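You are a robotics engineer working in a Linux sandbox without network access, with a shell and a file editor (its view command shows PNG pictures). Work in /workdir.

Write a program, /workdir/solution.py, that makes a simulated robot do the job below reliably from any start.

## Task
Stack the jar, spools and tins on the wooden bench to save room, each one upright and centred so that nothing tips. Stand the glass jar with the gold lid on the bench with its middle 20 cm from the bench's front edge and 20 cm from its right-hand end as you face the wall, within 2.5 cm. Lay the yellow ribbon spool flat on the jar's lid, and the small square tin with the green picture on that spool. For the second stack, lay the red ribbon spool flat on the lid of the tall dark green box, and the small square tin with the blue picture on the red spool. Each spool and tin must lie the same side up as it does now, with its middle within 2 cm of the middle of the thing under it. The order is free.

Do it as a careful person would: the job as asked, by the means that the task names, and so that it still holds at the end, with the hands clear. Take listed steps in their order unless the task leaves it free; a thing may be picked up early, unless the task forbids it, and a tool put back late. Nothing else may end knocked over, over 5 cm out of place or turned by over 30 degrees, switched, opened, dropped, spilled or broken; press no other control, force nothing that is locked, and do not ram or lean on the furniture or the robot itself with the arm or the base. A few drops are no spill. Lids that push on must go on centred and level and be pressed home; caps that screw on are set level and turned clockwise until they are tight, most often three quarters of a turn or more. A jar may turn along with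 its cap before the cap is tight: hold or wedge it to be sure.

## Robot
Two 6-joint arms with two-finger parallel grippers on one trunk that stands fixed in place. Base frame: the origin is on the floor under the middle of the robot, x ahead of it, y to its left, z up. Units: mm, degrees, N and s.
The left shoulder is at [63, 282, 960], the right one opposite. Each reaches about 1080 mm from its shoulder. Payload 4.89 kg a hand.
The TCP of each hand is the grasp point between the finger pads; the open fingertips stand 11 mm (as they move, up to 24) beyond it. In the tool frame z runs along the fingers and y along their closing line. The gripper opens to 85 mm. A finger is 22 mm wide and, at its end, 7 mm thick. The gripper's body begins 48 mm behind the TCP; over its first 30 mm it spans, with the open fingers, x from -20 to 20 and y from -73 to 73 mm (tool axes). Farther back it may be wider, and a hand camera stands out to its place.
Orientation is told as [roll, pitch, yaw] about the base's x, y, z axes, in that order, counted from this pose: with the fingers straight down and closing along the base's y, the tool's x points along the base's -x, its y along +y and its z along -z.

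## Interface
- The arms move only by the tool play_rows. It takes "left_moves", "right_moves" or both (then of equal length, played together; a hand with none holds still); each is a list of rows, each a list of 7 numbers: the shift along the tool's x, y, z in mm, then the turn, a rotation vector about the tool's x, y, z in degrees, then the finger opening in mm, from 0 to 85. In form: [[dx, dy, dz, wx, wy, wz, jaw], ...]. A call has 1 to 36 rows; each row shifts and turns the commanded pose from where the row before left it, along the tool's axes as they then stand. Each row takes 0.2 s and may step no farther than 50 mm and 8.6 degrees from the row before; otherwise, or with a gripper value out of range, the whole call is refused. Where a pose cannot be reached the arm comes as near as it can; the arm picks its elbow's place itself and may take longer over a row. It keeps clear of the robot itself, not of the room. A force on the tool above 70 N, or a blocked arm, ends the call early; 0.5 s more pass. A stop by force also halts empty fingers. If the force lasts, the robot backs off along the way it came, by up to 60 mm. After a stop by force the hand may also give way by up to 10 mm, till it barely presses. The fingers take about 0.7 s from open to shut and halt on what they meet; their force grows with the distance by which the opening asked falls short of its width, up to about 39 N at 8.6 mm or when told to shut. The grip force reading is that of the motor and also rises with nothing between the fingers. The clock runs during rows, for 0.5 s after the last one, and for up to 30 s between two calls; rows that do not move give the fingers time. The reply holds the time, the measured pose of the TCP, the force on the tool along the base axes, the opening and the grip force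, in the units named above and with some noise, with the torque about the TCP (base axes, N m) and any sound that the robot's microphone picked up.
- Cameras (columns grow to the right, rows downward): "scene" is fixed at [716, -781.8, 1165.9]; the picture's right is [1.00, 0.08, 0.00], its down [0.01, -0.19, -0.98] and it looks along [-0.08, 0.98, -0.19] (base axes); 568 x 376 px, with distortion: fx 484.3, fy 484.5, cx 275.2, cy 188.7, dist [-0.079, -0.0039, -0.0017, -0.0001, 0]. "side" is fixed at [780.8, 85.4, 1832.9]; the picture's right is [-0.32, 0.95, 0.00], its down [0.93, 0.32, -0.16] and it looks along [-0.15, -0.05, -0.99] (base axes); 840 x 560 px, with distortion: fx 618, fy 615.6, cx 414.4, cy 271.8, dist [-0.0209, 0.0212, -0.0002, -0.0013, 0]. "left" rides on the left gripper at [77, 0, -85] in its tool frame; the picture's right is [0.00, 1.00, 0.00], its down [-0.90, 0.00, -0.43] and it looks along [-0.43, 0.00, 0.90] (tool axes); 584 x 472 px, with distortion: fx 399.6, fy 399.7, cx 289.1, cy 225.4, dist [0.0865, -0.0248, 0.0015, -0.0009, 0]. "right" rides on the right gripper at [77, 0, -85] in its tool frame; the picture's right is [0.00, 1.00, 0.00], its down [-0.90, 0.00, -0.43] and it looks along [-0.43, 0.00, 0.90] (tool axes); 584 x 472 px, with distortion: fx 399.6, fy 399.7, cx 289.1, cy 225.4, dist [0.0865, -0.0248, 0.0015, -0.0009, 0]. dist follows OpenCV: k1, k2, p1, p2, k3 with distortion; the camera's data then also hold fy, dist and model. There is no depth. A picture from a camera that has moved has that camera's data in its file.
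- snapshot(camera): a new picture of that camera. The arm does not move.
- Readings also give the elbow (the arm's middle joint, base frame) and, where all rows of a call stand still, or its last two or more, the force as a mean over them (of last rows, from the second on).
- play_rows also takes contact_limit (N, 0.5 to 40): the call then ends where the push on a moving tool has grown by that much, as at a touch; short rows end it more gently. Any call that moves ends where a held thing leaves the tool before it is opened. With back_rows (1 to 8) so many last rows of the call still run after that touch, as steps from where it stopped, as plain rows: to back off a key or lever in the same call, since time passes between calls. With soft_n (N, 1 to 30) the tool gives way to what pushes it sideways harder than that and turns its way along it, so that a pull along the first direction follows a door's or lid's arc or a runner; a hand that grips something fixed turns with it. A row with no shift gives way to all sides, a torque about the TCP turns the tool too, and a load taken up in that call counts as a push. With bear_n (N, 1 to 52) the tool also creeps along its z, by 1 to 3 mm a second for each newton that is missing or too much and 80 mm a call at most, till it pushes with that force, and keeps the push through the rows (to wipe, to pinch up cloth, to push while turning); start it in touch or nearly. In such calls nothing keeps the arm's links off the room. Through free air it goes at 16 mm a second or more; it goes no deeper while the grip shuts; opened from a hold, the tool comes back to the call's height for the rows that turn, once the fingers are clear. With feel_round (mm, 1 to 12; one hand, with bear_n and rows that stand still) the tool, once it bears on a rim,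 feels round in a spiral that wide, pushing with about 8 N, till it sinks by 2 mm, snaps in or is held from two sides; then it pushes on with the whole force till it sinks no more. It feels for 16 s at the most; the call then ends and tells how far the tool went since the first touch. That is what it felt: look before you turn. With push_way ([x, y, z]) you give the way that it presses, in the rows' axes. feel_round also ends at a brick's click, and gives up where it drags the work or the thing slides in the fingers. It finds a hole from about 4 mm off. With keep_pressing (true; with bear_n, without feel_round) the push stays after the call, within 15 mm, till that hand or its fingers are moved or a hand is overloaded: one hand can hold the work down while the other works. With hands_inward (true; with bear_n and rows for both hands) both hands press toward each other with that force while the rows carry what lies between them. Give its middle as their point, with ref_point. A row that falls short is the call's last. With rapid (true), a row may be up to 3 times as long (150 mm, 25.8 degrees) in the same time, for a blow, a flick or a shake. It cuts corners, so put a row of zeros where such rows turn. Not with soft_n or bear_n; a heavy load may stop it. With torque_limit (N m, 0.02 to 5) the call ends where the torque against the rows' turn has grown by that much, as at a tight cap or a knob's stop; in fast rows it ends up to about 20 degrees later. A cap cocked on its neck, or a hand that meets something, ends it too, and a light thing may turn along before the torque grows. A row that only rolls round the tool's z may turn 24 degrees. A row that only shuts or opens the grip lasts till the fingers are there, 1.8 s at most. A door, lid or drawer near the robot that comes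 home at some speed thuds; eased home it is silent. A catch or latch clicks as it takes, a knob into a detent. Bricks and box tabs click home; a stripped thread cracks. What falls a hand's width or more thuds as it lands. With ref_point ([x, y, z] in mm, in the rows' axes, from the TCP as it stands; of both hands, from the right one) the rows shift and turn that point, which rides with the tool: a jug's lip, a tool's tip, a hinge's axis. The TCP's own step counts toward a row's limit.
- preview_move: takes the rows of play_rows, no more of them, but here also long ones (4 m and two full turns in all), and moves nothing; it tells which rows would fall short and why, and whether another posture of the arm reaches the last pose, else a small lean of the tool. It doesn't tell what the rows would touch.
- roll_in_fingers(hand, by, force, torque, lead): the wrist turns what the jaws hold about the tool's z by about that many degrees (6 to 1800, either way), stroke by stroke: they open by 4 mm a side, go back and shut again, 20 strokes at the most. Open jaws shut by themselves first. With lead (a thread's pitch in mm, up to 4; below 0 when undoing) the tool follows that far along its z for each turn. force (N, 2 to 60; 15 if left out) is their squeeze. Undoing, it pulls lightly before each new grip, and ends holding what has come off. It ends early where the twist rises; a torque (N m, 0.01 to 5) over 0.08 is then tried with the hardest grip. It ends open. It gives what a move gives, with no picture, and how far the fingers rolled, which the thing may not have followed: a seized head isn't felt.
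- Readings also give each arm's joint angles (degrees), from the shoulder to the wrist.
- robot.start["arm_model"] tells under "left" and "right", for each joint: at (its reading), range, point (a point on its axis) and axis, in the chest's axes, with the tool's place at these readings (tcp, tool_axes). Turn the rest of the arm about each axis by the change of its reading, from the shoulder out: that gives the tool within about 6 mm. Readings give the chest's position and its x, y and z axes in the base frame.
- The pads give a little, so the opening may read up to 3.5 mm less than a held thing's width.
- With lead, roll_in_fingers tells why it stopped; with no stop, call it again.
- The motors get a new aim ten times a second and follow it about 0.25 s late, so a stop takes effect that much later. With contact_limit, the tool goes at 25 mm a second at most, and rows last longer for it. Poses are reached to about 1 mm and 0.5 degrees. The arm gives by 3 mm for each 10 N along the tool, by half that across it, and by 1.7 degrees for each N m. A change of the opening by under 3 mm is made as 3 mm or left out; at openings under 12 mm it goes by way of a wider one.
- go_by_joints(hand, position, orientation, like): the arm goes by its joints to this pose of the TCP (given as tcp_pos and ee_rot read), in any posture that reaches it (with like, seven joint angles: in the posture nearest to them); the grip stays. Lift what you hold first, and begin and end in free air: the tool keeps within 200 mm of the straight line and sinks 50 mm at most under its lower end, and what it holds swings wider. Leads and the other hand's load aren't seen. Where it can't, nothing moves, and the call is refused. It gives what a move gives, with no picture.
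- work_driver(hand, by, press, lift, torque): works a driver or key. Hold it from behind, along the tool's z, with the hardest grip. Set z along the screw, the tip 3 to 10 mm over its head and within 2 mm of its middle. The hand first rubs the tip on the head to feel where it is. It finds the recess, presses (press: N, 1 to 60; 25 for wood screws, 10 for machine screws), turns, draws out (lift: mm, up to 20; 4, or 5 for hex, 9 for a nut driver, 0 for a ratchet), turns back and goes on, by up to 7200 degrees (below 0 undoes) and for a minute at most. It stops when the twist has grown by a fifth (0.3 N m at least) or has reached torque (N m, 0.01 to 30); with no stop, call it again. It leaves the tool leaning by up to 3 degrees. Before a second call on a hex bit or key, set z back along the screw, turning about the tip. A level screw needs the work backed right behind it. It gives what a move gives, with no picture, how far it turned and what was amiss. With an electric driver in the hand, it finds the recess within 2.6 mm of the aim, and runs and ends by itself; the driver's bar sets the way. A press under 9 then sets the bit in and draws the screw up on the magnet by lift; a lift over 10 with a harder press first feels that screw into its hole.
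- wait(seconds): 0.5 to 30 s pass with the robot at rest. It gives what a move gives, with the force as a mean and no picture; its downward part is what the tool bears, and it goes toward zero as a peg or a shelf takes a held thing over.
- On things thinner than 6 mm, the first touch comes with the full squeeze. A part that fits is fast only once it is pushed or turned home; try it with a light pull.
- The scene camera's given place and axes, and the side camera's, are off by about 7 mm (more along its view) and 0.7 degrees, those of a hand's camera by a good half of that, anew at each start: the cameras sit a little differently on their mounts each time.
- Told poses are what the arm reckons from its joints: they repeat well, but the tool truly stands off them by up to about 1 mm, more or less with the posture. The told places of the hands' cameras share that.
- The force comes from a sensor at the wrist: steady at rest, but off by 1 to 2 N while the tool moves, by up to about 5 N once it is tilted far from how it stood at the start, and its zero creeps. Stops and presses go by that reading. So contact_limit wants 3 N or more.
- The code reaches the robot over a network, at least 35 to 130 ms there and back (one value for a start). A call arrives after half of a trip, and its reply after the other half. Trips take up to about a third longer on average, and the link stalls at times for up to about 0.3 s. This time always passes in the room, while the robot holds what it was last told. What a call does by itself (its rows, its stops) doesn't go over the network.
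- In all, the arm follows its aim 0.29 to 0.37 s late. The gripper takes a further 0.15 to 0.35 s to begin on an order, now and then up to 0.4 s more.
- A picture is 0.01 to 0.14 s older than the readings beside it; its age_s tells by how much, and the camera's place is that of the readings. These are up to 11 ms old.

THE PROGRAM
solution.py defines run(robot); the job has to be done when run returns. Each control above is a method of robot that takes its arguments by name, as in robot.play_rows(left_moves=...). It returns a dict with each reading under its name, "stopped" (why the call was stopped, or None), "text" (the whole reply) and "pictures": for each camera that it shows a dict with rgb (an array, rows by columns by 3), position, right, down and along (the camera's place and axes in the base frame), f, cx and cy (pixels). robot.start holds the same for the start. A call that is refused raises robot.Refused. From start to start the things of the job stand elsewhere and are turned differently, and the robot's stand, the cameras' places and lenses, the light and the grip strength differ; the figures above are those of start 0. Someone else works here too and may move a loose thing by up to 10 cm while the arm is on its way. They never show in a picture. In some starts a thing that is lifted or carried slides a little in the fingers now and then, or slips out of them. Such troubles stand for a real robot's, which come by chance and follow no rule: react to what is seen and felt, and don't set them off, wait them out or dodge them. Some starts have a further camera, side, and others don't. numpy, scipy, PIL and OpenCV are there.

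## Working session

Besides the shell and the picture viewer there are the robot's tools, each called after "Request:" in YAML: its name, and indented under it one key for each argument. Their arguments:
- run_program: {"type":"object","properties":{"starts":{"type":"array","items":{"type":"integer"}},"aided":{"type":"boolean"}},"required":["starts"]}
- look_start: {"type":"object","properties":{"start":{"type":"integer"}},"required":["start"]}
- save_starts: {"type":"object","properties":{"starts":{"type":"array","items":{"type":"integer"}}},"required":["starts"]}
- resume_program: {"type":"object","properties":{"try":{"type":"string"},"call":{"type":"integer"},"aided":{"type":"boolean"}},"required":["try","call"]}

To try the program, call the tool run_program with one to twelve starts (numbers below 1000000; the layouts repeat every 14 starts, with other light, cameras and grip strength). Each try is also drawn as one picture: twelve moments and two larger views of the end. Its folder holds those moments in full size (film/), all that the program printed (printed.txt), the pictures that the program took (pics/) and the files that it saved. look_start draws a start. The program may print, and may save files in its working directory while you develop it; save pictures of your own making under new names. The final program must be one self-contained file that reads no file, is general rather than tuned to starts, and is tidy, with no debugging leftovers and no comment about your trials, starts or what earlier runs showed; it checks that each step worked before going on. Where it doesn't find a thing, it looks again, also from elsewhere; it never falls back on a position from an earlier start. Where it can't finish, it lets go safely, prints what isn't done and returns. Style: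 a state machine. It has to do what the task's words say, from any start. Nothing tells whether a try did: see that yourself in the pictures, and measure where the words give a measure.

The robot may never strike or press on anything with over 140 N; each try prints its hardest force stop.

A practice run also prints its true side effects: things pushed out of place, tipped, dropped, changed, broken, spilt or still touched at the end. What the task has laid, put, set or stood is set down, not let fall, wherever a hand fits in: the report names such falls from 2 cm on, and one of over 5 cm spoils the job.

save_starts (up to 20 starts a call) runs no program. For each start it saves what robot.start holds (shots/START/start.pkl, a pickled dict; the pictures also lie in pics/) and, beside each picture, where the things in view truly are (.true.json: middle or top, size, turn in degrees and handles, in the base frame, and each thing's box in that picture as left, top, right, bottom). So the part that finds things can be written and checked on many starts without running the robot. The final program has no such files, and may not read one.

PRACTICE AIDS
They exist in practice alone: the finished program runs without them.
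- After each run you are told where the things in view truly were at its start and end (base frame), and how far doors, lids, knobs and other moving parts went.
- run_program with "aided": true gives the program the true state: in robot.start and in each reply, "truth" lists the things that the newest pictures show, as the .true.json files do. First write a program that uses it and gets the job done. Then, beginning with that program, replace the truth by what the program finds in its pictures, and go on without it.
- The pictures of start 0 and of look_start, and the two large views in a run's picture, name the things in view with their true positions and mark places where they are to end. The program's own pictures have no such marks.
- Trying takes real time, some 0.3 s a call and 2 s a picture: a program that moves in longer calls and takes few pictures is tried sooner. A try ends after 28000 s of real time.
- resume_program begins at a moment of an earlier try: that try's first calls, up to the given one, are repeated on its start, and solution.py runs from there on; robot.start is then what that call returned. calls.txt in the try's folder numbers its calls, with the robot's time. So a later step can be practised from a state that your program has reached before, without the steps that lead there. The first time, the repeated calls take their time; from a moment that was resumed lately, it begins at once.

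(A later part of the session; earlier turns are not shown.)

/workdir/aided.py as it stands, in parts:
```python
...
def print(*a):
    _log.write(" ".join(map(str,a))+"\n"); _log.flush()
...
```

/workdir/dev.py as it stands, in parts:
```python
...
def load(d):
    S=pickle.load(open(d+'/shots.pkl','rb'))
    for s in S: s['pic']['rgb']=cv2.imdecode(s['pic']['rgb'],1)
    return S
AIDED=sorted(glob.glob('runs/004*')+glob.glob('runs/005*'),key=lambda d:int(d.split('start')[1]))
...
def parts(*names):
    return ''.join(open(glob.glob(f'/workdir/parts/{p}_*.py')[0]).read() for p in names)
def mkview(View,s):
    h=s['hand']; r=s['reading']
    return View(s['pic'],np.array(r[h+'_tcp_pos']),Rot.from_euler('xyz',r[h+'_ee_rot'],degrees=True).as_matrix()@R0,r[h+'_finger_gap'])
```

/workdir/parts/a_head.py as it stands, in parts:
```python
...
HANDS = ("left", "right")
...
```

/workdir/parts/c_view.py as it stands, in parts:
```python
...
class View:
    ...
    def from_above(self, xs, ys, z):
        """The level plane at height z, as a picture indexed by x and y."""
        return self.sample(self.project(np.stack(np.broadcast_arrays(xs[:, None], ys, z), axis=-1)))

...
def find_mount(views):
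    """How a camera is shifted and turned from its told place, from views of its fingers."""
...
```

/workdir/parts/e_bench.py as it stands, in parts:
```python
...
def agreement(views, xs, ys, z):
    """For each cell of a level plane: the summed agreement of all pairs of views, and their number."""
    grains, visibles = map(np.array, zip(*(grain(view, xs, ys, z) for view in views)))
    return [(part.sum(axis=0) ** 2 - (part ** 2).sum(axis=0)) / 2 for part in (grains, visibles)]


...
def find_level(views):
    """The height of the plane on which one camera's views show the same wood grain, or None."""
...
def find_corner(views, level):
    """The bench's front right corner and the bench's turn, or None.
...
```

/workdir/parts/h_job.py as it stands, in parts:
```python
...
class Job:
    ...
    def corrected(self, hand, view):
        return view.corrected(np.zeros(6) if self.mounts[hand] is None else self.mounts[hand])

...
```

```bash
cd /workdir && cat parts/b_hand.py parts/c_view.py
```

```text
# ------------------------------------------------------- the hands and arms

OPEN = 85.0
CAMERA = np.array([77.0, 0.0, -85.0])
POINTING_DOWN = np.diag([-1.0, 1.0, -1.0])


@dataclass(frozen=True)
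class Pose:
    """A TCP pose whose closing line is level.

    yaw is the heading from the camera to the fingers; a positive tilt swings the
    fingers toward that heading.
    """
    at: np.ndarray
    yaw: float
    tilt: float

    @property
    def axes(self):
        c, s = np.cos(np.radians(self.tilt)), np.sin(np.radians(self.tilt))
        lean = np.array([[c, 0, -s], [0, 1, 0], [s, 0, c]])
        return turn_z(self.yaw) @ lean @ POINTING_DOWN

    def shifted(self, shift):
        return replace(self, at=self.at + shift)

    def backed_off(self, distance):
        return self.shifted(-distance * self.axes[:, 2])

    def at_height(self, z):
        return replace(self, at=np.array([*self.at[:2], z]))

    def toward(self, other, share):
        return Pose(self.at + share * (other.at - self.at),
                    self.yaw + share * (other.yaw - self.yaw),
                    self.tilt + share * (other.tilt - self.tilt))

    def place(self, tool_points):
        return tool_points @ self.axes.T + self.at


def tip_length(opening):
    """How far the fingertips stand beyond the TCP; they swing on 57 mm links."""
    return 57.15 * np.sqrt(1 - (opening / 114.3 - 0.0924) ** 2) - 32.4


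def finger_boxes(opening):
    """The fingers and their links, as (x, y, z) spans in the tool frame."""
    inner, tip = opening / 2, tip_length(opening)
    boxes = []
    for side in (-1, 1):
        boxes += [((-11, 11), (side * inner, side * (inner + 8)), (tip - 37, tip)),
                  ((-11, 11), (side * (inner + 8), side * (inner + 14)), (tip - 42, tip - 7)),
                  ((-19, 19), (side * inner, side * (inner + 17)), (-60, tip - 39)),
                  ((-14, 14), (side * (inner + 17), side * (inner + 33)), (-60, tip - 45)),
                  ((-14, 14), (side * 42, side * max(70, inner + 32)), (-95, -60))]
    return boxes


@lru_cache(maxsize=None)
def hand_points(opening):
    """Points all over the hand's surface, in the tool frame."""
    palm = ((-20, 20), (-42, 42), (-100, -49))
    camera = ((62, 100), (-15, 15), (-116, -82))
    stalk = ((38, 62), (-7, 7), (-126, -102))
    rear_block = ((-57, -33), (-22, 22), (-120, -82))
    points = []
    for box in [*finger_boxes(opening), palm, camera, stalk, rear_block]:
        spans = [np.linspace(a, b, int(abs(b - a) / 10) + 2) for a, b in box]
        grid = np.stack(np.meshgrid(*spans, indexing="ij"), axis=-1)
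        shell = np.ones(grid.shape[:3], bool)
        shell[1:-1, 1:-1, 1:-1] = False
        points.append(grid[shell])
    round_about = np.linspace(0, 2 * np.pi, 24, endpoint=False)
    for z in range(-100, -241, -20):
        points.append(np.c_[39 * np.cos(round_about), 39 * np.sin(round_about), np.full(24, z)])
    return np.vstack(points)


class ArmModel:
    """Reach and bulk of one arm with its elbow up, from the robot's arm model."""
    LINK_RADIUS = 55.0

    def __init__(self, hand, start):
        model = start["arm_model"][hand]
        point = np.array(model["point"], float)
        normal = np.array(model["axis"][1], float)
        in_plane = point - np.outer((point - point[0]) @ normal, normal)
        self.shoulder = point[0] + start["chest position"]
        self.upper = norm(in_plane[3] - in_plane[1])
        self.fore = norm(in_plane[4] - in_plane[3])
        self.side = float((point[6] - point[0]) @ normal)
        roll_axis = np.array(model["axis"][6], float)
        self.wrist = norm(np.cross(point[5] - point[6], roll_axis))
        self.tool = abs(float((model["tcp"] - point[5]) @ roll_axis))

    def heading(self, place):
        """The direction in which the arm points when its wrist is over a place."""
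        x, y = place[:2] - self.shoulder[:2]
        return np.degrees(np.arctan2(y, x) - np.arcsin(np.clip(self.side / np.hypot(x, y), -1, 1)))

    def links(self, pose):
        """Points along the wrist and forearm, or None if the pose is out of easy reach."""
        axes = pose.axes
        wrist = pose.at - self.tool * axes[:, 2]
        heading = self.heading(wrist)
        normal = turn_z(heading)[:, 1]
        outward = np.cross(axes[:, 2], normal)
        if norm(outward) < 0.6:
            return None
        outward /= norm(outward)
        roll = np.degrees(np.arctan2(axes[:, 1] @ -outward, -axes[:, 0] @ outward))
        if abs(roll) > 165 or abs(roll - (pose.yaw - heading)) > 90:
            return None
        knee = wrist - self.wrist * outward
        end = knee - self.side * normal
        span = norm(end - self.shoulder)
        if not 300 < span < self.upper + self.fore - 12:
            return None
        along = (end - self.shoulder) / span
        foot = (span ** 2 + self.upper ** 2 - self.fore ** 2) / (2 * span)
        elbow = (self.shoulder + foot * along
                 + np.sqrt(self.upper ** 2 - foot ** 2) * np.cross(along, normal))
        return np.vstack([np.linspace(wrist, knee, 3), np.linspace(knee, end, 4),
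                          np.linspace(end, elbow, 9)])

    def reaches(self, *poses):
        return all(self.links(pose) is not None for pose in poses)


# ------------------------------------------------------- pictures and edges

GREY = np.full(3, 1 / 3)


class View:
    """One picture of a hand camera, with the pose of the camera and of its hand."""

    def __init__(self, picture, tcp, tool_axes, gap):
        self.lens = picture
        self.rgb = np.asarray(picture["rgb"], np.float32)
        self.origin = np.array(picture["position"], float)
        self.axes = np.array([picture[axis] for axis in ("right", "down", "along")], float)
        self.tcp, self.tool_axes, self.gap = tcp, tool_axes, gap
        self.hidden = np.zeros(self.rgb.shape[:2], np.uint8)

    def in_tool_frame(self):
        view = copy(self)
        view.origin = (self.origin - self.tcp) @ self.tool_axes
        view.axes = self.axes @ self.tool_axes
        return view

    def corrected(self, mount):
        """The view with the camera shifted and turned on its mount, and the fingers masked."""
        view = copy(self)
        view.origin = self.origin + self.tool_axes @ mount[:3]
        view.axes = self.axes @ turn_by(self.tool_axes @ mount[3:]).T
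        return view.behind(box_corners(box) @ self.tool_axes.T + self.tcp
                           for box in finger_boxes(self.gap))

    def behind(self, bodies):
        """The view with these convex bodies, given by their corners, masked."""
        view = copy(self)
        view.hidden = self.hidden.copy()
        for corners in bodies:
            if ((corners - self.origin) @ self.axes[2]).min() > -20:
                outline = cv2.convexHull(self.project(corners).round().astype(np.int32))
                cv2.fillConvexPoly(view.hidden, outline, 1)
        return view

    def project(self, points):
        lens = self.lens
        k1, k2, p1, p2, k3 = lens.get("dist", np.zeros(5))
        seen = (points - self.origin) @ self.axes.T
        x, y = np.moveaxis(np.clip(seen[..., :2] / np.maximum(seen[..., 2:], 1.0), -1.2, 1.2), -1, 0)
        r2 = x * x + y * y
        bulge = 1 + r2 * (k1 + r2 * (k2 + r2 * k3))
        column = x * bulge + 2 * p1 * x * y + p2 * (r2 + 2 * x * x)
        row = y * bulge + 2 * p2 * x * y + p1 * (r2 + 2 * y * y)
        return np.stack([lens["f"] * column + lens["cx"],
                         lens.get("fy", lens["f"]) * row + lens["cy"]], axis=-1)

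    def sample(self, pixels):
        """Colours at a grid of pixels, and which of them are in plain view."""
        pixels = pixels.astype(np.float32)
        colours = cv2.remap(self.rgb, pixels, None, cv2.INTER_LINEAR, borderMode=cv2.BORDER_REPLICATE)
        hidden = cv2.remap(self.hidden, pixels, None, cv2.INTER_NEAREST, borderValue=1)
        return colours, hidden == 0

    def from_above(self, xs, ys, z):
        """The level plane at height z, as a picture indexed by x and y."""
        return self.sample(self.project(np.stack(np.broadcast_arrays(xs[:, None], ys, z), axis=-1)))

    def pixel_size(self, point):
        return norm(point - self.origin) / self.lens["f"]


@dataclass
class Edge:
    """Points on an edge, the ways along and across it, and how the colour changes across.

    Each row of changes weighs red, green and blue; any one of them may show the edge.
    """
    points: np.ndarray
    along: np.ndarray
    across: np.ndarray
    changes: np.ndarray

    def moved(self, axes, shift):
        return Edge(self.points @ axes.T + shift, self.along @ axes.T, self.across @ axes.T, self.changes)


def line_edge(start, end, across, changes, count):
    along = np.subtract(end, start) / norm(np.subtract(end, start))
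    return Edge(np.linspace(start, end, count), np.tile(along, (count, 1)),
                np.tile(np.array(across, float), (count, 1)), np.atleast_2d(changes))


def circle_edge(radius, changes, count=48):
    about = np.linspace(0, 2 * np.pi, count, endpoint=False)
    across = np.c_[np.cos(about), np.sin(about), np.zeros(count)]
    return Edge(radius * across, np.cross(UP, across), across, np.atleast_2d(changes))


def rectangle_edge(half, changes, middle=(0, 0), count=10):
    along = np.linspace(-0.85, 0.85, count)
    points, across = [], []
    for x, y in ((1, 0), (-1, 0), (0, 1), (0, -1)):
        points += [(middle[0] + half[0] * (x + y * s), middle[1] + half[1] * (y + x * s), 0) for s in along]
        across += [(x, y, 0)] * count
    return Edge(np.array(points, float), np.cross(UP, across), np.array(across, float), np.atleast_2d(changes))


def trace_edge(view, edge, reach):
    """Looks across an edge for where it really is, up to reach pixels either way.

    Gives the pixels found, the picture's normals there, the contrast (0 where
    nothing was found) and which points are in plain view.
    """
    pixels = view.project(edge.points)
    along = view.project(edge.points + edge.along) - pixels
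    normals = along[:, ::-1] * [1, -1] / np.maximum(np.hypot(*along.T), 1e-6)[:, None]
    outward = view.project(edge.points + edge.across) - pixels
    normals *= np.sign((normals * outward).sum(axis=1))[:, None]
    steps = np.arange(-reach - 2, reach + 2.1, 0.5)
    lines = pixels[:, None] + steps[:, None] * normals[:, None]
    sideways = normals[:, None, ::-1] * [1, -1]
    samples = [view.sample(lines + offset * sideways) for offset in (-1, 0, 1)]
    colours = sum(colours for colours, _ in samples) / 3
    visible = samples[1][1][:, np.abs(steps) <= 2].all(axis=1)
    slope = ndimage.gaussian_filter1d(colours, 1.6, axis=1, order=1) * 2
    response = (slope @ edge.changes.T).max(axis=2) * samples[1][1]
    is_peak = np.zeros(response.shape, bool)
    is_peak[:, 3:-3] = (response[:, 3:-3] >= response[:, 2:-4]) & (response[:, 3:-3] > response[:, 4:-2])
    liking = np.where(is_peak, response * np.exp(-0.5 * (steps / reach) ** 2), 0)
    best = np.clip(liking.argmax(axis=1), 1, len(steps) - 2)
    before, peak, after = (response[np.arange(len(best)), best + k] for k in (-1, 0, 1))
    fine = np.clip((after - before) / np.maximum(2 * (2 * peak - before - after), 1e-6), -1, 1)
    found = pixels + (steps[best] + fine / 2)[:, None] * normals
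    return found, normals, np.where(visible & (liking.max(axis=1) > 0), peak, 0), visible


def fit_edges(views, edges_at, guess, spread, reaches=(5, 3, 2), slack=1.2):
    """Adjusts a model's numbers till its edges lie on those in the views.

    edges_at(numbers) gives the model's edges; spread tells how far each number may
    stray from the guess. Gives the numbers, the share of the edges that is in plain
    view, and the share of that which lies within slack pixels of a seen edge.
    """
    guess, spread = np.array(guess, float), np.array(spread, float)
    numbers = guess
    for reach in reaches:
        traces = [trace_edge(view, edge, reach) for view in views for edge in edges_at(numbers)]
        found, normals, contrast, visible = map(np.concatenate, zip(*traces))
        weight = contrast / (contrast + 4)

        def offsets(trial):
            points = np.vstack([edge.points for edge in edges_at(trial)])
            return ((np.vstack([view.project(points) for view in views]) - found) * normals).sum(axis=1)

        def misfit(trial):
            off = offsets(trial) / (reach / 4)
            return np.r_[weight * off / (1 + off ** 2) ** 0.4, (trial - guess) / spread]

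        numbers = optimize.least_squares(misfit, numbers, x_scale=spread, max_nfev=12).x
    matched = (np.abs(offsets(numbers)) < slack) & (contrast > 1.5)
    return numbers, visible.mean(), matched.sum() / max(visible.sum(), 1)


# -------------------------------------------------- the cameras' true mounts

def pad_edges(gap):
    """The outlines of the grey finger plates that face the camera, in the tool frame."""
    root, end = tip_length(gap) - 37.2, tip_length(gap) - 3.0
    edges = []
    for side in (-1, 1):
        inner, outer = side * (gap / 2 + 1.55), side * (gap / 2 + 6.7)
        first, last = inner + side * 0.8, outer - side * 0.8
        edges += [line_edge((11, inner, root + 1), (11, inner, end - 1), (0, -side, 0), -GREY, 16),
                  line_edge((11, outer, root + 1), (11, outer, end - 10), (0, side, 0), -GREY, 12),
                  line_edge((11, first, root), (11, last, root), (0, 0, -1), -GREY, 8),
                  line_edge((11, first, end), (11, last, end), (0, 0, 1), [GREY, -GREY, (0.7, 0, -0.7)], 8)]
    return edges


def find_mount(views):
    """How a camera is shifted and turned from its told place, from views of its fingers."""
    views = [view.in_tool_frame() for view in views]
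    camera = views[0].origin
    edges = pad_edges(np.mean([view.gap for view in views]))
    points = np.vstack([edge.points for edge in edges])
    across = np.vstack([edge.across for edge in edges])
    steps = np.arange(-15, 15.1, 1.25)
    shifts = np.stack(np.meshgrid(steps, steps, steps), axis=-1).reshape(-1, 1, 3)
    blurred = copy(views[0])
    blurred.rgb = cv2.GaussianBlur(np.median([view.rgb for view in views], axis=0), (0, 0), 2)
    inside, outside = (blurred.sample(blurred.project(points + way * across - shifts))[0] for way in (-1, 1))
    greyness = [colours.min(axis=2) - np.ptp(colours, axis=2) for colours in (inside, outside)]
    shift = shifts[np.tanh((greyness[0] - greyness[1]) / 40).sum(axis=1).argmax(), 0]

    def edges_at(mount):
        turn = turn_by(-mount[3:])
        return [edge.moved(turn, camera - turn @ (camera + mount[:3])) for edge in edges]

    mount, _, matched = fit_edges(views, edges_at, [*shift, 0, 0, 0], [4, 4, 4, 0.12, 0.12, 0.12], (8, 5, 3))
    return mount if matched > 0.5 else None
```

```bash
cd /workdir && cat parts/d_find.py; cat devlog.py dev.py build.py t_bench.py
```

```text
# ------------------------------------------------------------ finding things

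@dataclass(frozen=True)
class Tint:
    """A range of hue, saturation and brightness."""
    hue: tuple
    saturation: tuple
    brightness: tuple = (0.2, 1.0)

    def covers(self, colours):
        hue, saturation, brightness = cv2.split(cv2.cvtColor(colours / 255, cv2.COLOR_RGB2HSV))
        return (((hue - self.hue[0]) % 360 <= self.hue[1] - self.hue[0])
                & (self.saturation[0] <= saturation) & (saturation <= self.saturation[1])
                & (self.brightness[0] <= brightness) & (brightness <= self.brightness[1] + 1e-3))


YELLOW = Tint((37, 70), (0.14, 0.8))
RED = Tint((-28, 7), (0.3, 0.9))
BLUE = Tint((185, 240), (0.08, 0.9))
LEAF_GREEN = Tint((62, 140), (0.17, 0.8))
DARK_GREEN = Tint((60, 190), (0.03, 0.4), (0.15, 0.8))
PALE = Tint((0, 360), (0.0, 0.24), (0.4, 1.0))


@dataclass
class Face:
    """The top of a thing: its edges, and patches (tint, points) of which the first is the telltale."""
    edges: list
    patches: list
    turns: range
    sure_quality: float

    def edges_at(self, numbers):
        return [edge.moved(turn_z(numbers[3]), numbers[:3]) for edge in self.edges]


def ring_patch(*radii):
    return np.vstack([circle_edge(radius, GREY, 16).points for radius in radii])


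def block_patch(xs, ys):
    return box_corners([np.linspace(*xs, 5), np.linspace(*ys, 5), [0]])


def spool_face(tint, missing):
    """A white flange with a coloured label, which lacks the light that missing weighs."""
    missing = np.array(missing)
    edges = [circle_edge(36, -missing), circle_edge(32.8, missing), circle_edge(10.1, -missing, 24)]
    return Face(edges, [(tint, ring_patch(14, 23, 28)), (PALE, ring_patch(2, 6))], range(1), 0.6)


def box_face():
    """A patterned dark green lid with a red ribbon across it and a white price label."""
    redder = np.array([0.9, -0.9, 0])
    edges = [rectangle_edge((38.3, 33.6), [redder, GREY]),
             line_edge((8.2, -30, 0), (8.2, 30, 0), (1, 0, 0), redder, 12),
             line_edge((19.5, -30, 0), (19.5, 30, 0), (-1, 0, 0), redder, 12),
             rectangle_edge((15.1, 7.2), -GREY, (-14.1, -14.7), 5)]
    green = np.vstack([block_patch((-33, 3), (0, 28)), block_patch((25, 33), (-28, 28))])
    patches = [(PALE, block_patch((-25, -3), (-18, -11))), (DARK_GREEN, green),
               (RED, block_patch((12, 16), (-28, 28)))]
    return Face(edges, patches, range(0, 360, 6), 0.58)


def green_tin_face():
    """A metal frame round a pale picture of two leaves."""
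    edges = [rectangle_edge((25.5, 24.2), [-GREY, (0, 0.4, -0.7)]),
             rectangle_edge((20.4, 19.4), [-GREY, (0, -0.8, 0.8)])]
    leaves = np.vstack([block_patch((4, 12), (2, 7)), block_patch((-12, -4), (2, 7))])
    return Face(edges, [(LEAF_GREEN, leaves), (PALE, block_patch((-16, 16), (-17, -12))),
                        (PALE, block_patch((-16, 16), (13, 17)))], range(0, 360, 6), 0.5)


def blue_tin_face():
    """A metal frame round a blue picture."""
    edges = [rectangle_edge((19.5, 17.6), (0.7, 0, -0.7), count=16),
             rectangle_edge((24.3, 22.2), [-GREY, (0.7, -0.7, 0)], count=6)]
    return Face(edges, [(BLUE, block_patch((-15, 15), (-13, 13)))], range(0, 180, 6), 0.55)


FACES = {JAR: Face([circle_edge(26.9, (0.2, -0.9, 0.7))],
                   [(YELLOW, ring_patch(13, 21)), (YELLOW, ring_patch(2, 6))], range(1), 0.76),
         BOX: box_face(),
         YELLOW_SPOOL: spool_face(YELLOW, (0, 0, 1)),
         RED_SPOOL: spool_face(RED, (0, 0.5, 0.5)),
         BLUE_SPOOL: spool_face(BLUE, (0.7, 0.3, 0)),
         GREEN_TIN: green_tin_face(),
         BLUE_TIN: blue_tin_face()}


def tinted_spots(view, face, z):
    """Places on the plane at height z where a blob of the face's telltale tint stands out."""
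    cell = 2.5
    middle = view.origin + view.axes[2] * (z - view.origin[2]) / min(view.axes[2, 2], -0.5)
    span = min(1.1 * (view.origin[2] - z), 450)
    xs, ys = (centre + np.arange(-span, span, cell) for centre in middle[:2])
    colours, visible = view.from_above(xs, ys, z)
    telltale, *others = [(tint.covers(colours) & visible).astype(np.float32) for tint, _ in face.patches]
    points = face.patches[0][1]
    size = np.linalg.norm(points - points.mean(axis=0), axis=1).max() / cell
    blob = cv2.GaussianBlur(telltale, (0, 0), 0.6 * size) - cv2.GaussianBlur(telltale, (0, 0), 1.3 * size)
    for tinted in others:
        blob *= np.minimum(cv2.GaussianBlur(tinted, (0, 0), 20 / cell) / 0.12, 1)
    peaks = np.argwhere((blob == ndimage.maximum_filter(blob, int(1.5 * size))) & (blob > 0.03))
    return [np.array([xs[i], ys[j], z]) for i, j in sorted(peaks, key=lambda ij: -blob[tuple(ij)])[:4]]


def best_placing(view, face, spot):
    """The place and turn near a spot at which the face's edges and patches fit best."""
    cell, half = 1.25, 66
    grid = np.arange(-half, half + 1) * cell
    colours, visible = view.from_above(spot[0] + grid, spot[1] + grid, spot[2])
    slopes = [ndimage.gaussian_filter(colours, (1.1, 1.1, 0), order=order) * visible[..., None]
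              for order in ((1, 0, 0), (0, 1, 0))]
    edge_maps = [[np.moveaxis(slope @ edge.changes.T, -1, 0) for slope in slopes] for edge in face.edges]
    patch_maps = [np.where(visible, tint.covers(colours), 0.4) for tint, _ in face.patches]
    shifts = np.arange(-20, 21)

    def around(image, points):
        i, j = np.round(points[:, :2] / cell).astype(int).T + half + shifts[0]
        return sliding_window_view(image, (len(shifts),) * 2, axis=(-2, -1))[..., i, j, :, :]

    scores = []
    for yaw in face.turns:
        responses = []
        for edge, (along_x, along_y) in zip(face.edges_at([0, 0, 0, yaw]), edge_maps):
            x, y = edge.across.T[:2, :, None, None].astype(np.float32)
            rise = (x * around(along_x, edge.points) + y * around(along_y, edge.points)).max(axis=0)
            responses.append(rise / (np.abs(rise) + 6))
        tints = [around(image, points @ turn_z(yaw).T).mean(axis=0)
                 for image, (_, points) in zip(patch_maps, face.patches)]
        scores.append(np.vstack(responses).mean(axis=0) + 0.6 * np.mean(tints, axis=0))
    turn, i, j = np.unravel_index(np.argmax(scores), np.shape(scores))
    return np.array([spot[0] + shifts[i] * cell, spot[1] + shifts[j] * cell, spot[2], face.turns[turn]])


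@dataclass
class Sighting:
    """A thing as one view shows it; steepness is 1 for a look from straight above."""
    thing: Thing
    quality: float
    steepness: float

    @property
    def is_sure(self):
        return self.quality >= FACES[self.thing.kind].sure_quality


def sight_at(view, kind, spot, z_doubt):
    """Fits a thing's face near a spot. Gives a sighting, or None if it isn't there."""
    face = FACES[kind]
    pixel = view.pixel_size(spot)
    reaches = np.maximum((2.2 / pixel, 1.2 / pixel, 0.9 / pixel), (2.5, 2, 2))
    numbers, in_view, matched = fit_edges([view], face.edges_at, best_placing(view, face, spot),
                                          [10, 10, z_doubt, 10], reaches, max(1.0, 0.6 / pixel))
    shares = []
    for tint, points in face.patches:
        colours, visible = view.sample(view.project(points @ turn_z(numbers[3]).T + numbers[:3])[None])
        if visible.mean() > 0.25:
            shares.append(tint.covers(colours)[visible].mean())
    if in_view < 0.3 or not shares or min(shares) < 0.2:
        return None
    quality = matched * np.mean(shares) * min(1.0, 0.3 + 0.9 * in_view)
    ray = view.origin - numbers[:3]
    return Sighting(Thing(kind, numbers[:3], numbers[3]), quality, ray[2] / norm(ray))


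def sight(view, kind, z, others=(), expected=None, z_doubt=0.3):
    """Looks for a thing whose top is at height z, which others may partly hide.

    A poorer fit will do close to where the thing is expected than elsewhere.
    """
    if view.origin[2] < z + 35:
        return None
    view = view.behind(other.corners_above(z) for other in others
                       if other.kind != kind and other.top[2] > z + 4)
    near = None if expected is None else sight_at(view, kind, np.array([*expected[:2], z]), z_doubt)
    if near and near.is_sure:
        return near
    sightings = [sight_at(view, kind, spot, z_doubt) for spot in tinted_spots(view, FACES[kind], z)]
    sightings = [found for found in sightings if found and found.is_sure]
    if near and near.quality > 0.7 * FACES[kind].sure_quality and norm(near.thing.xy - expected[:2]) < 12:
        sightings.append(near)
    return max(sightings, key=lambda found: found.quality, default=None)




# ---- dev logging
import pickle, time, traceback, builtins
_log = open("log.txt", "w"); _shots = []
def _l(*a):
    _log.write(" ".join(map(str, a)) + "\n"); _log.flush()
def _r(v): return np.round(np.array(v, float), 1).tolist()
def _pose(p): return f"{_r(p.at)} y{p.yaw:.0f} t{p.tilt:.0f}"
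_events = []
def _wrap_state(name):
    f = getattr(Job, name)
    def g(self):
        self.arms.tag = name + (" " + self.move.kind.name if self.move else ""); self.arms.job = self
        t = time.process_time(); nxt = f(self); m = self.move
        _l(f"t{self.arms.reading['time_s']} {name} -> {nxt.name} cpu{time.process_time()-t:.1f}")
        if name == "survey":
            _l("  level", self.scene.level, "goal", None if self.scene.corner is None else _r(self.scene.goal(JAR)), self.scene.bench_yaw, "clutter", len(self.scene.clutter), {h: None if v is None else _r(v) for h, v in self.mounts.items()})
        if name in ("survey", "search", "finish"):
            _l("  ", {k.name: _r([*t.top, t.yaw]) for k, t in self.scene.things.items()})
        if name == "choose" and nxt is State.APPROACH:
            _l(f"  MOVE {m.kind.name} {m.hand} grasp {_pose(m.grasp)} release {_pose(m.release)} open {m.opening} cost {m.cost:.0f} onto {m.onto and m.onto.name}")
        usual = {"survey": "CHOOSE", "choose": "APPROACH INSPECT FINISH", "approach": "GRASP", "grasp": "CARRY", "carry": "ALIGN SET_DOWN", "align": "SET_DOWN", "set_down": "RELEASE", "release": "CHOOSE", "inspect": "CHOOSE", "finish": "DONE"}
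        if nxt.name not in usual.get(name, "").split() and name != "choose":
            _events.append(f"{name}>{nxt.name[:7].lower()}({(self.move.kind.name if self.move else '')[:8]})")
        return nxt
    setattr(Job, name, g)
for _s in State:
    if _s is not State.DONE: _wrap_state(_s.name.lower())
_sighting = Job.sighting
def _sighting2(self, view, kind, z_doubt=0.3):
    f = _sighting(self, view, kind, z_doubt)
    if (self.move and kind in (self.move.kind, self.move.onto)) or z_doubt > 1 or (f and f.thing.shift_from(self.scene.things[kind]) > 6):
        _l("    see", kind.name, f and f"{_r(f.thing.top)} y{f.thing.yaw:.0f} q{f.quality:.2f} s{f.steepness:.2f} shift {f.thing.shift_from(self.scene.things[kind]):.1f}")
    return f
Job.sighting = _sighting2
class _Robot:
    def __init__(s, r): s.r = r; s.start = r.start; s.Refused = r.Refused; s.job = None
    def snapshot(s, camera):
        r = s.r.snapshot(camera=camera); a = s.job.arms
        p = dict(r["pictures"][camera]); p["rgb"] = cv2.imencode(".png", np.ascontiguousarray(p["rgb"]))[1]
        _l("    pic", len(_shots), camera)
        _shots.append(dict(tag=a.tag, hand=camera, pic=p, seen=r.get("truth"), things={k.name: (t.top.copy(), t.yaw) for k, t in s.job.scene.things.items()},
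                           reading={k: v for k, v in a.reading.items() if k not in ("pictures", "arm_model", "truth", "text")}))
        return r
    def play_rows(s, **k):
        r = s.r.play_rows(**k); h = "left" if "left_moves" in k else "right"
        _l(f"      rows {len(k[h+'_moves'])} {h} t{r['time_s']} at {r[h+'_tcp_pos']} gap {r[h+'_finger_gap']} F {r[h+'_force']}", (r["stopped"] or "")[:110], [l[:100] for l in r["text"].split("\n") if "heard" in l or "sound" in l or "micro" in l] or "")
        return r
def run(robot):
    R = _Robot(robot); R.job = job = Job(R)
    try:
        job.run()
    except Exception:
        _l(traceback.format_exc()); builtins.print("CRASH", traceback.format_exc()[-400:])
    builtins.print(f"t={job.arms.reading['time_s']}", *_events)
    pickle.dump(_shots, open("shots.pkl", "wb"))
import numpy as np, cv2, pickle
from scipy.spatial.transform import Rotation as Rot
R0=np.diag([-1.,1,-1])
def proj(p,X):
    R=np.array([p['right'],p['down'],p['along']],float)
    c=(np.asarray(X,float).reshape(-1,3)-p['position'])@R.T
    K=np.array([[p['f'],0,p['cx']],[0,p['fy'],p['cy']],[0,0,1]])
    return cv2.projectPoints(c,np.zeros(3),np.zeros(3),K,np.array(p['dist'],float))[0].reshape(-1,2)
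def bgr(p): return cv2.cvtColor(np.ascontiguousarray(p['rgb']),cv2.COLOR_RGB2BGR)
def orient(yaw,tilt):
    return Rot.from_euler('z',yaw,degrees=True).as_matrix()@Rot.from_euler('y',-tilt,degrees=True).as_matrix()@R0
import glob
def load(d):
    S=pickle.load(open(d+'/shots.pkl','rb'))
    for s in S: s['pic']['rgb']=cv2.imdecode(s['pic']['rgb'],1)
    return S
AIDED=sorted(glob.glob('runs/004*')+glob.glob('runs/005*'),key=lambda d:int(d.split('start')[1]))
H={'jar':91,'dark green box':109,'yellow spool':28,'red spool':28,'blue spool':28,'green tin':18,'blue tin':16}
def true_top(s,n):
    t=s['truth'][n]; return np.array([*t['centre'][:2],(850 if 'box' in n else t['foot_top_z'][0])+H[n]]),t['yaw']
def crop(p,top,yaw,half,px):
    a,b=np.meshgrid(np.linspace(-half,half,px),np.linspace(-half,half,px))
    R=Rot.from_euler('z',yaw,degrees=True).as_matrix()
    P=np.c_[b.ravel(),a.ravel(),0*a.ravel()]@R.T+top
    uv=proj(p,P).reshape(px,px,2).astype(np.float32)
    return cv2.remap(bgr(p),uv[...,0],uv[...,1],cv2.INTER_LINEAR)
def parts(*names):
    return ''.join(open(glob.glob(f'/workdir/parts/{p}_*.py')[0]).read() for p in names)
def mkview(View,s):
    h=s['hand']; r=s['reading']
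    return View(s['pic'],np.array(r[h+'_tcp_pos']),Rot.from_euler('xyz',r[h+'_ee_rot'],degrees=True).as_matrix()@R0,r[h+'_finger_gap'])
import sys,glob
s=''.join(open(p).read() for p in sorted(glob.glob('/workdir/parts/?_*.py')))
for extra in sys.argv[1:]: s+=open(f'/workdir/{extra}.py').read()
open('/workdir/solution.py','w').write(s); compile(s,'solution.py','exec'); print(len(s.split('\n')),'lines')
from dev import *
import time
exec(parts(*'abcdef'))
cal=pickle.load(open('padcal.pkl','rb')); ims=[]
for d in AIDED:
    S=load(d); V=[mkview(View,s).corrected(cal[d,s['hand']]) for s in S[:6]]
    t=time.time(); zs=[find_level(V[k::2]) for k in(0,1)]; t1=time.time()-t; z=np.mean(zs)
    r=find_corner(V[1::2],zs[1]); true=np.array(S[5]['truth']['dark green box']['centre'][:2])-[250,600]
    sc=Scene(z,*(r or (true,0)),{k:Thing(k,*true_top(S[5],k.name)) for k in KINDS})
    B=find_clutter(sc,V)
    print(d,np.round(zs,1),r and ((sc.goal(JAR)[:2]-true-200).round(1),r[1]),len(B),round(t1,1),round(time.time()-t,1))
    xs,ys=np.arange(560,1150,2.),np.arange(-600,700,2.)
    P=[v.from_above(xs,ys,z) for v in V]; im=(sum(c*m[...,None] for c,m in P)/np.maximum(sum(m for c,m in P),1)[...,None]).astype(np.uint8)[...,::-1].copy()
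    for b in B:
        h=b.kind.height; cv2.polylines(im,[((b.outline()[:,1::-1]-[ys[0],xs[0]])/2).astype(np.int32)],True,(0,int(255-h*2.8),int(h*2.8)))
    ims.append(im)
cv2.imwrite('view/a.png',np.vstack([np.hstack(ims[i:i+3]) for i in range(0,12,3)]))
```

```bash
cd /workdir && ls runs; cat runs/006_start9/log.txt | cut -c1-200 | head -120; cat runs/006_start9/printed.txt; cat runs/006_start0/printed.txt
```

```text
002_start0
003_start0
004_start0
004_start1
005_start10
005_start11
005_start12
005_start13
005_start2
005_start3
005_start4
005_start5
005_start6
005_start7
005_start8
005_start9
006_start0
006_start9
      rows 9 left t2.5 at [640.0, 420.1, 1199.7] gap 85.2 F [0.2, -0.2, -0.1]  
    pic 0 left
    pic 1 right
      rows 20 left t7.4 at [740.1, 330.1, 1190.7] gap 85.2 F [-0.7, 0.5, 0.2]  
    pic 2 left
    pic 3 right
      rows 12 left t10.6 at [660.2, 129.4, 1189.5] gap 85.2 F [0.3, 0.0, 0.2]  
    pic 4 left
    pic 5 right
      rows 15 left t25.7 at [720.3, 520.4, 1189.9] gap 85.2 F [-0.3, -0.3, -0.1]  
    pic 6 left
    pic 7 right
      rows 14 left t29.3 at [720.5, 230.5, 1190.3] gap 85.2 F [-0.6, 0.3, 0.3]  
    pic 8 left
    pic 9 right
      rows 19 left t33.9 at [759.3, 439.9, 1180.6] gap 85.2 F [-0.1, 0.0, 0.0]  
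    pic 10 left
    pic 11 right
      rows 17 left t58.0 at [480.3, 479.7, 1149.9] gap 85.2 F [0.4, 0.2, 0.6]  
t58.0 survey -> CHOOSE cpu31.8
  level 848.9366562992246 goal [828.8, -326.7, 848.9] -1.0 clutter 90 {'left': [2.4, -0.2, 0.2, -0.0, -0.1, 0.0], 'right': [0.5, 2.7, 4.0, 0.3, 0.0, -0.2]}
   {'jar': [750.9, 0.9, 940.0, 0.0], 'dark green box': [869.8, 69.3, 957.9, 179.8], 'yellow spool': [660.4, -98.2, 876.9, 0.0], 'red spool': [682.5, 92.0, 876.9, -0.0], 'blue spool': [720.1, 300.6, 87
t58.0 choose -> APPROACH cpu0.7
  MOVE jar right grasp [750.9, 0.9, 905.0] y22 t0 release [828.8, -326.7, 904.9] y-3 t0 open 80 cost 1 onto None
      rows 22 right t64.3 at [750.2, 0.0, 1012.6] gap 80.4 F [0.0, -0.1, -0.2]  
    pic 12 right
    see green tin [849.7, -43.9, 867.3] y192 q0.51 s0.79 shift 6.0
    see jar [750.6, 0.4, 940.2] y-0 q0.88 s0.89 shift 0.5
t64.3 approach -> GRASP cpu1.9
      rows 3 right t67.5 at [750.3, 0.8, 965.1] gap 80.4 F [-0.2, 0.0, 1.1]  
    pic 13 right
    see jar [750.0, 0.2, 940.9] y-0 q0.90 s0.80 shift 0.7
      rows 1 right t68.5 at [750.1, -0.0, 965.6] gap 80.4 F [0.1, -0.1, 0.0]  
      rows 12 right t71.6 at [750.2, -0.3, 905.2] gap 80.0 F [0.0, -0.4, 0.0]  
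    pic 14 right
    see jar None
      rows 1 right t73.9 at [750.2, -0.3, 905.4] gap 63.2 F [0.0, -0.4, -0.2]  
t73.9 grasp -> CARRY cpu0.1
      rows 36 right t81.9 at [820.3, -287.5, 930.5] gap 56.0 F [0.7, 1.9, 4.2]  
      rows 10 right t84.6 at [829.1, -326.0, 930.4] gap 56.0 F [-0.9, 3.4, 6.0]  
t84.6 carry -> CHECK_GRIP cpu0.1
      rows 1 right t85.5 at [829.1, -326.1, 930.4] gap 56.0 F [-0.7, 3.5, 6.2]  
      rows 24 right t86.8 at [829.2, -326.8, 930.7] gap 56.0 F [-0.4, 0.5, 0.8] stopped in row 4 (right hand): the force on the tool changed by as much as was asked; the commanded pose now l 
      rows 24 right t88.0 at [828.8, -327.0, 930.8] gap 56.0 F [0.4, 0.7, 0.7] stopped in row 3 (right hand): the force on the tool changed by as much as was asked; the commanded pose now l 
t88.0 check_grip -> RELEASE cpu0.0
      rows 1 right t89.5 at [828.8, -327.0, 930.8] gap 80.8 F [-0.2, -0.3, 0.4]  
      rows 7 right t91.6 at [829.0, -326.6, 1040.5] gap 80.8 F [-0.3, -0.5, 0.8]  
    pic 15 right
    see jar [830.1, -327.5, 941.3] y-0 q0.94 s0.91 shift 1.8
t91.6 release -> CHOOSE cpu0.0
t91.6 choose -> APPROACH cpu0.8
  MOVE yellow spool right grasp [660.4, -98.2, 866.5] y17 t0 release [830.1, -327.5, 958.9] y-3 t0 open 85.0 cost 0 onto jar
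      rows 12 right t95.6 at [659.8, -97.9, 977.1] gap 85.2 F [0.5, -1.0, 0.2]  
    pic 16 right
    see jar None
    see yellow spool [661.5, -96.6, 877.6] y-0 q0.87 s0.91 shift 2.0
t95.6 approach -> GRASP cpu1.2
      rows 5 right t98.6 at [661.7, -96.6, 901.1] gap 85.2 F [0.6, -0.1, 0.6]  
    pic 17 right
    see yellow spool [661.2, -97.0, 878.5] y0 q0.90 s0.80 shift 0.5
      rows 1 right t99.6 at [661.5, -97.3, 901.1] gap 85.2 F [0.0, 0.0, 1.0]  
      rows 7 right t101.7 at [661.6, -97.5, 868.1] gap 85.2 F [0.4, -0.4, 0.4]  
    pic 18 right
    see yellow spool [661.0, -97.1, 878.8] y-0 q0.74 s0.67 shift 0.2
      rows 1 right t103.8 at [661.6, -97.6, 868.4] gap 71.2 F [0.5, -0.6, 3.1]  
t103.8 grasp -> CARRY cpu0.1
      rows 34 right t111.4 at [882.9, -329.7, 1007.2] gap 71.2 F [0.4, -0.1, 0.3]  
t111.4 carry -> ALIGN cpu0.1
    pic 19 right
    see jar [830.2, -327.6, 941.4] y-0 q1.00 s0.98 shift 0.2
t111.4 align -> SET_DOWN cpu0.0
      rows 6 right t113.4 at [830.1, -328.1, 983.8] gap 71.2 F [0.5, 0.2, 0.3]  
      rows 23 right t117.7 at [830.1, -327.9, 959.9] gap 71.2 F [0.3, -0.9, 1.0] stopped in row 19 (right hand): the force on the tool changed by as much as was asked; the commanded pose now  
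t117.7 set_down -> RELEASE cpu0.0
      rows 1 right t119.0 at [830.1, -327.9, 959.9] gap 85.2 F [0.0, -0.7, 0.7]  
      rows 7 right t121.2 at [829.7, -327.7, 1070.1] gap 85.2 F [-0.1, -0.2, 0.1]  
    pic 20 right
    see yellow spool [829.9, -327.4, 969.3] y0 q0.89 s0.92 shift 0.4
t121.2 release -> CHOOSE cpu0.1
t121.2 choose -> APPROACH cpu0.3
  MOVE green tin right grasp [844.4, -45.1, 874.6] y12 t22 release [824.4, -327.1, 995.0] y-3 t22 open 66 cost 9 onto yellow spool
      rows 12 right t124.6 at [803.3, -53.8, 976.6] gap 66.4 F [-1.1, -0.7, -0.4]  
    pic 21 right
    see yellow spool None
    see green tin [850.2, -49.3, 867.4] y13 q0.39 s0.72 shift 5.7
t124.6 approach -> GRASP cpu1.7
      rows 5 right t128.0 at [834.5, -53.7, 899.9] gap 66.4 F [-1.2, -0.2, -0.5]  
    pic 22 right
    see green tin [852.3, -49.0, 868.0] y12 q0.62 s0.54 shift 2.4
      rows 1 right t129.5 at [837.7, -52.0, 900.8] gap 66.4 F [-1.0, -0.3, -1.2]  
      rows 6 right t131.4 at [846.7, -49.8, 876.2] gap 66.4 F [-1.2, 0.1, -0.1]  
    pic 23 right
    see green tin [849.0, -49.6, 867.9] y13 q0.41 s0.45 shift 3.6
      rows 1 right t134.4 at [846.7, -49.9, 875.2] gap 50.0 F [-1.4, -0.4, -0.2]  
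t134.4 grasp -> CARRY cpu1.2
      rows 28 right t140.8 at [859.5, -328.4, 1044.1] gap 50.0 F [-1.2, 0.4, -1.3]  
t140.8 carry -> ALIGN cpu0.1
    pic 24 right
    see yellow spool [829.5, -327.7, 970.0] y0 q0.94 s0.85 shift 0.5
t140.8 align -> SET_DOWN cpu0.1
      rows 5 right t142.6 at [823.1, -327.2, 1019.6] gap 50.0 F [-1.3, 0.3, 0.1]  
      rows 23 right t146.9 at [823.2, -327.2, 999.0] gap 50.0 F [-1.7, 0.4, 0.3] stopped in row 19 (right hand): the force on the tool changed by as much as was asked; the commanded pose now  
      rows 9 right t148.2 at [823.7, -327.5, 999.0] gap 50.0 F [-1.1, 0.7, 0.6] stopped in row 4 (right hand): the force on the tool changed by as much as was asked; the commanded pose now l 
t148.2 set_down -> RELEASE cpu0.0
      rows 1 right t149.5 at [823.6, -327.5, 999.0] gap 66.4 F [-1.3, 0.6, 0.0]  
      rows 7 right t151.6 at [782.7, -325.0, 1100.8] gap 66.4 F [-1.6, -0.6, -0.4]  
    pic 25 right
    see green tin [824.5, -327.6, 990.1] y357 q0.54 s0.73 shift 5.0
t151.6 release -> CHOOSE cpu0.4
t151.6 choose -> APPROACH cpu0.8
  MOVE red spool left grasp [681.8, 94.2, 869.3] y-17 t15 release [868.9, 69.6, 977.8] y-15 t15 open 85.0 cost 4 onto dark green box
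      rows 14 right t156.4 at [480.1, -480.8, 1149.4] gap 66.4 F [0.4, -0.5, 0.5]  
      rows 18 left t160.7 at [654.5, 102.1, 975.2] gap 85.2 F [0.2, -0.1, 0.6]  
    pic 26 left
    see dark green box None
    see red spool [683.1, 92.7, 877.4] y1 q0.91 s0.78 shift 1.2
t160.7 approach -> GRASP cpu0.9
      rows 5 left t163.3 at [673.7, 95.4, 902.9] gap 85.2 F [0.0, -0.2, 0.9]  
    pic 27 left
    see red spool [683.3, 92.6, 877.8] y0 q0.86 s0.63 shift 0.2
t=226.3 carry>check_g(jar) check_grip>release(jar)
numpy/_core/fromnumeric.py:3860: RuntimeWarning: Mean of empty slice.
  return _methods._mean(a, axis=axis, dtype=dtype,
numpy/_core/_methods.py:136: RuntimeWarning: invalid value encountered in divide
  ret = um.true_divide(
t=227.7
```

```bash
cd /workdir && cat > t_corner.py <<'EOF'
from dev import *
import sys
exec(parts(*'abcdef'))
ims=[]
for d,goal in (('runs/006_start0',(820,-230)),('runs/006_start9',(820,-330))):
    S=load(d); S=[s for s in S if s['tag'].startswith('survey')]
    raw={h:[mkview(View,s) for s in S if s['hand']==h] for h in HANDS}
    m={h:find_mount(raw[h]) for h in HANDS}
    V={h:[v.corrected(m[h]) for v in raw[h]] for h in HANDS}
    zs=[find_level(V[h]) for h in HANDS]
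    c=np.array(goal)-200
    print(d,len(S),zs,find_corner(V['right'][1:],zs[1]),find_corner(V['right'][1:3],zs[1]),c)
    xs,ys=np.arange(c[0]-80,c[0]+300,1.),np.arange(c[1]-80,c[1]+300,1.)
    row=[]
    for v in V['right'][1:3]:
        im,vis=v.from_above(xs,ys,850.); im=(im*vis[...,None]).astype(np.uint8)[...,::-1].copy(); row.append(im)
    t,p=agreement(V['right'][1:],xs[::2],ys[::2],zs[1]); a=np.clip(128+100*cv2.blur(t/np.maximum(p,1),(3,3)),0,255).astype(np.uint8)
    row.append(cv2.cvtColor(cv2.resize(a,None,fx=2,fy=2,interpolation=0),cv2.COLOR_GRAY2BGR))
    for im in row:
        im[80,::6]=(0,0,255); im[::6,80]=(0,0,255)
    ims.append(np.hstack(row))
cv2.imwrite('view/a.png',np.vstack(ims))
EOF
python3 t_corner.py
```

```text
runs/006_start0 12 [849.7863275486968, 851.8388339822486] (array([ 623.68950919, -415.75974714]), np.float64(-2.5)) None [ 620 -430]
runs/006_start9 12 [847.8363951462625, 850.0369174521868] (array([ 625.29503819, -523.21656354]), np.float64(-1.0)) None [ 620 -530]
```

View /workdir/view/a.png

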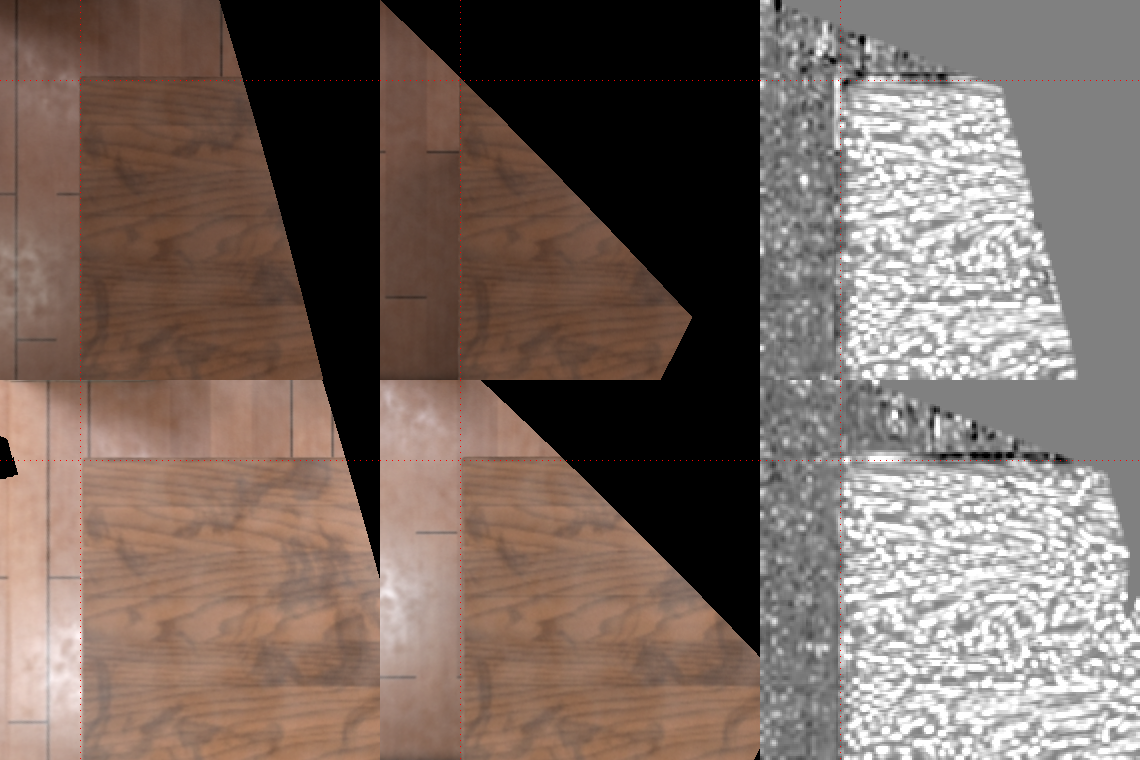

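```bash
cd /workdir && cat > t_c2.py <<'EOF'
from dev import *
import json
for s in range(14):
    T={}
    for f in glob.glob(f'shots/{s}/**/*.true.json',recursive=True):
        j=json.load(open(f))
        for t in (j if isinstance(j,list) else j.get('things',j)):
            T[t['name']]=t
    if s==0: print(list(T), T[[k for k in T if 'bench' in k][0]])
    S=load(AIDED[s]); tr=S[5]['truth']
    print(s, np.array(tr['dark green box']['centre'][:2])-[250,600], {k[:8]:np.round(v['centre'][:2]).astype(int).tolist() for k,v in tr.items() if k in H})
EOF
python3 t_c2.py
```

```text
Traceback (most recent call last):
  File "/workdir/t_c2.py", line 9, in <module>
    if s==0: print(list(T), T[[k for k in T if 'bench' in k][0]])
                              ~~~~~~~~~~~~~~~~~~~~~~~~~~~~~~^^^
IndexError: list index out of range
```

```bash
cd /workdir && cat > t_c2.py <<'EOF'
from dev import *
for s in range(14):
    S=load(AIDED[s]); tr=S[5]['truth']
    print(s, np.array(tr['dark green box']['centre'][:2])-[250,600], {k[:8]:np.round(v['centre'][:2]).astype(int).tolist() for k,v in tr.items() if k in H})
print([(s['hand'],s['reading'][s['hand']+'_tcp_pos'],s['reading'][s['hand']+'_ee_rot']) for s in S[:6]])
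EOF
python3 t_c2.py; ls shots/0 shots/0/pics; head -c 600 shots/0/pics/000_scene.true.json
```

```text
0 [ 620. -430.] {'jar': [743, 86], 'yellow s': [852, 32], 'green ti': [798, -55], 'red spoo': [662, 183], 'dark gre': [870, 170], 'blue tin': [766, 210], 'blue spo': [720, 400]}
1 [ 620. -430.] {'jar': [750, 100], 'yellow s': [763, -93], 'green ti': [843, 32], 'red spoo': [876, 401], 'dark gre': [870, 170], 'blue tin': [773, 308], 'blue spo': [720, 400]}
2 [ 620. -430.] {'jar': [750, 100], 'yellow s': [735, -123], 'green ti': [840, 84], 'red spoo': [715, 495], 'dark gre': [870, 170], 'blue tin': [859, 289], 'blue spo': [720, 400]}
3 [ 620. -480.] {'jar': [750, 50], 'yellow s': [750, -92], 'green ti': [851, 14], 'red spoo': [854, 368], 'dark gre': [870, 120], 'blue tin': [806, 203], 'blue spo': [720, 350]}
4 [ 620. -530.] {'jar': [774, 3], 'yellow s': [736, -226], 'green ti': [843, -97], 'red spoo': [772, 123], 'dark gre': [870, 70], 'blue tin': [873, 149], 'blue spo': [720, 300]}
5 [ 620. -480.] {'jar': [774, 50], 'yellow s': [674, -59], 'green ti': [825, -174], 'red spoo': [672, 170], 'dark gre': [870, 120], 'blue tin': [851, 316], 'blue spo': [720, 350]}
6 [ 670. -430.] {'jar': [800, 100], 'yellow s': [708, 59], 'green ti': [893, -101], 'red spoo': [712, 194], 'dark gre': [920, 170], 'blue tin': [839, 311], 'blue spo': [770, 400]}
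7 [ 620. -480.] {'jar': [750, 50], 'yellow s': [684, -131], 'green ti': [850, -122], 'red spoo': [702, 173], 'dark gre': [870, 120], 'blue tin': [806, 273], 'blue spo': [720, 350]}
8 [ 620. -480.] {'jar': [734, 68], 'yellow s': [656, -120], 'green ti': [841, -162], 'red spoo': [844, 3], 'dark gre': [870, 120], 'blue tin': [772, 178], 'blue spo': [720, 350]}
9 [ 620. -530.] {'jar': [750, 0], 'yellow s': [661, -97], 'green ti': [851, -49], 'red spoo': [683, 93], 'dark gre': [870, 70], 'blue tin': [841, 318], 'blue spo': [720, 300]}
10 [ 670. -480.] {'jar': [800, 50], 'yellow s': [791, -113], 'green ti': [883, 24], 'red spoo': [705, 180], 'dark gre': [920, 120], 'blue tin': [909, 325], 'blue spo': [770, 350]}
11 [ 620. -530.] {'jar': [824, -20], 'yellow s': [723, -205], 'green ti': [874, -213], 'red spoo': [662, 183], 'dark gre': [870, 70], 'blue tin': [840, 139], 'blue spo': [720, 300]}
12 [ 620. -430.] {'jar': [750, 100], 'yellow s': [683, -118], 'green ti': [806, -143], 'red spoo': [726, 214], 'dark gre': [870, 170], 'blue tin': [827, 369], 'blue spo': [720, 400]}
13 [ 620. -530.] {'jar': [766, 14], 'yellow s': [647, -56], 'green ti': [856, -174], 'red spoo': [730, 109], 'dark gre': [870, 70], 'blue tin': [814, 362], 'blue spo': [720, 300]}
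[('left', [660.1, 149.6, 1199.7], [0.1, 0.1, -10.1]), ('right', [719.9, -399.9, 1200.0], [-0.2, -0.1, -35.1]), ('left', [638.9, 420.5, 1220.1], [0.0, -0.2, 0.1]), ('right', [679.6, -80.1, 1200.8], [0.1, 0.2, 10.1]), ('left', [699.7, 300.0, 1239.4], [-0.4, 8.0, -25.1]), ('right', [619.6, -260.0, 1199.6], [0.1, -0.2, 0.2])]
shots/0:
pics
start.pkl

shots/0/pics:
000_left.json
000_left.png
000_left.true.json
000_right.json
000_right.png
000_right.true.json
000_scene.json
000_scene.png
000_scene.true.json
000_side.json
000_side.png
000_side.true.json
{"time_s": 0.0, "things": [{"name": "tack jar", "centre": [743.0, 86.0, 894.0], "size": [64.0, 64.0, 88.0], "yaw": 61.0, "tilt": 0, "foot_top_z": [850.0, 938.0], "box": [307, 229, 341, 271]}, {"name": "ribbon spool", "centre": [852.0, 32.0, 864.0], "size": [72.0, 72.0, 28.0], "yaw": -177.0, "tilt": 0, "foot_top_z": [850.0, 878.0], "box": [365, 258, 407, 287]}, {"name": "pill box", "centre": [798.0, -55.0, 855.0], "size": [52.0, 50.0, 11.0], "yaw": 1.0, "tilt": 0, "foot_top_z": [850.0, 861.0], "box": [341, 286, 378, 304]}, {"name": "ribbon spool", "centre": [662.0, 183.0, 864.0], "size": [72.0,
```

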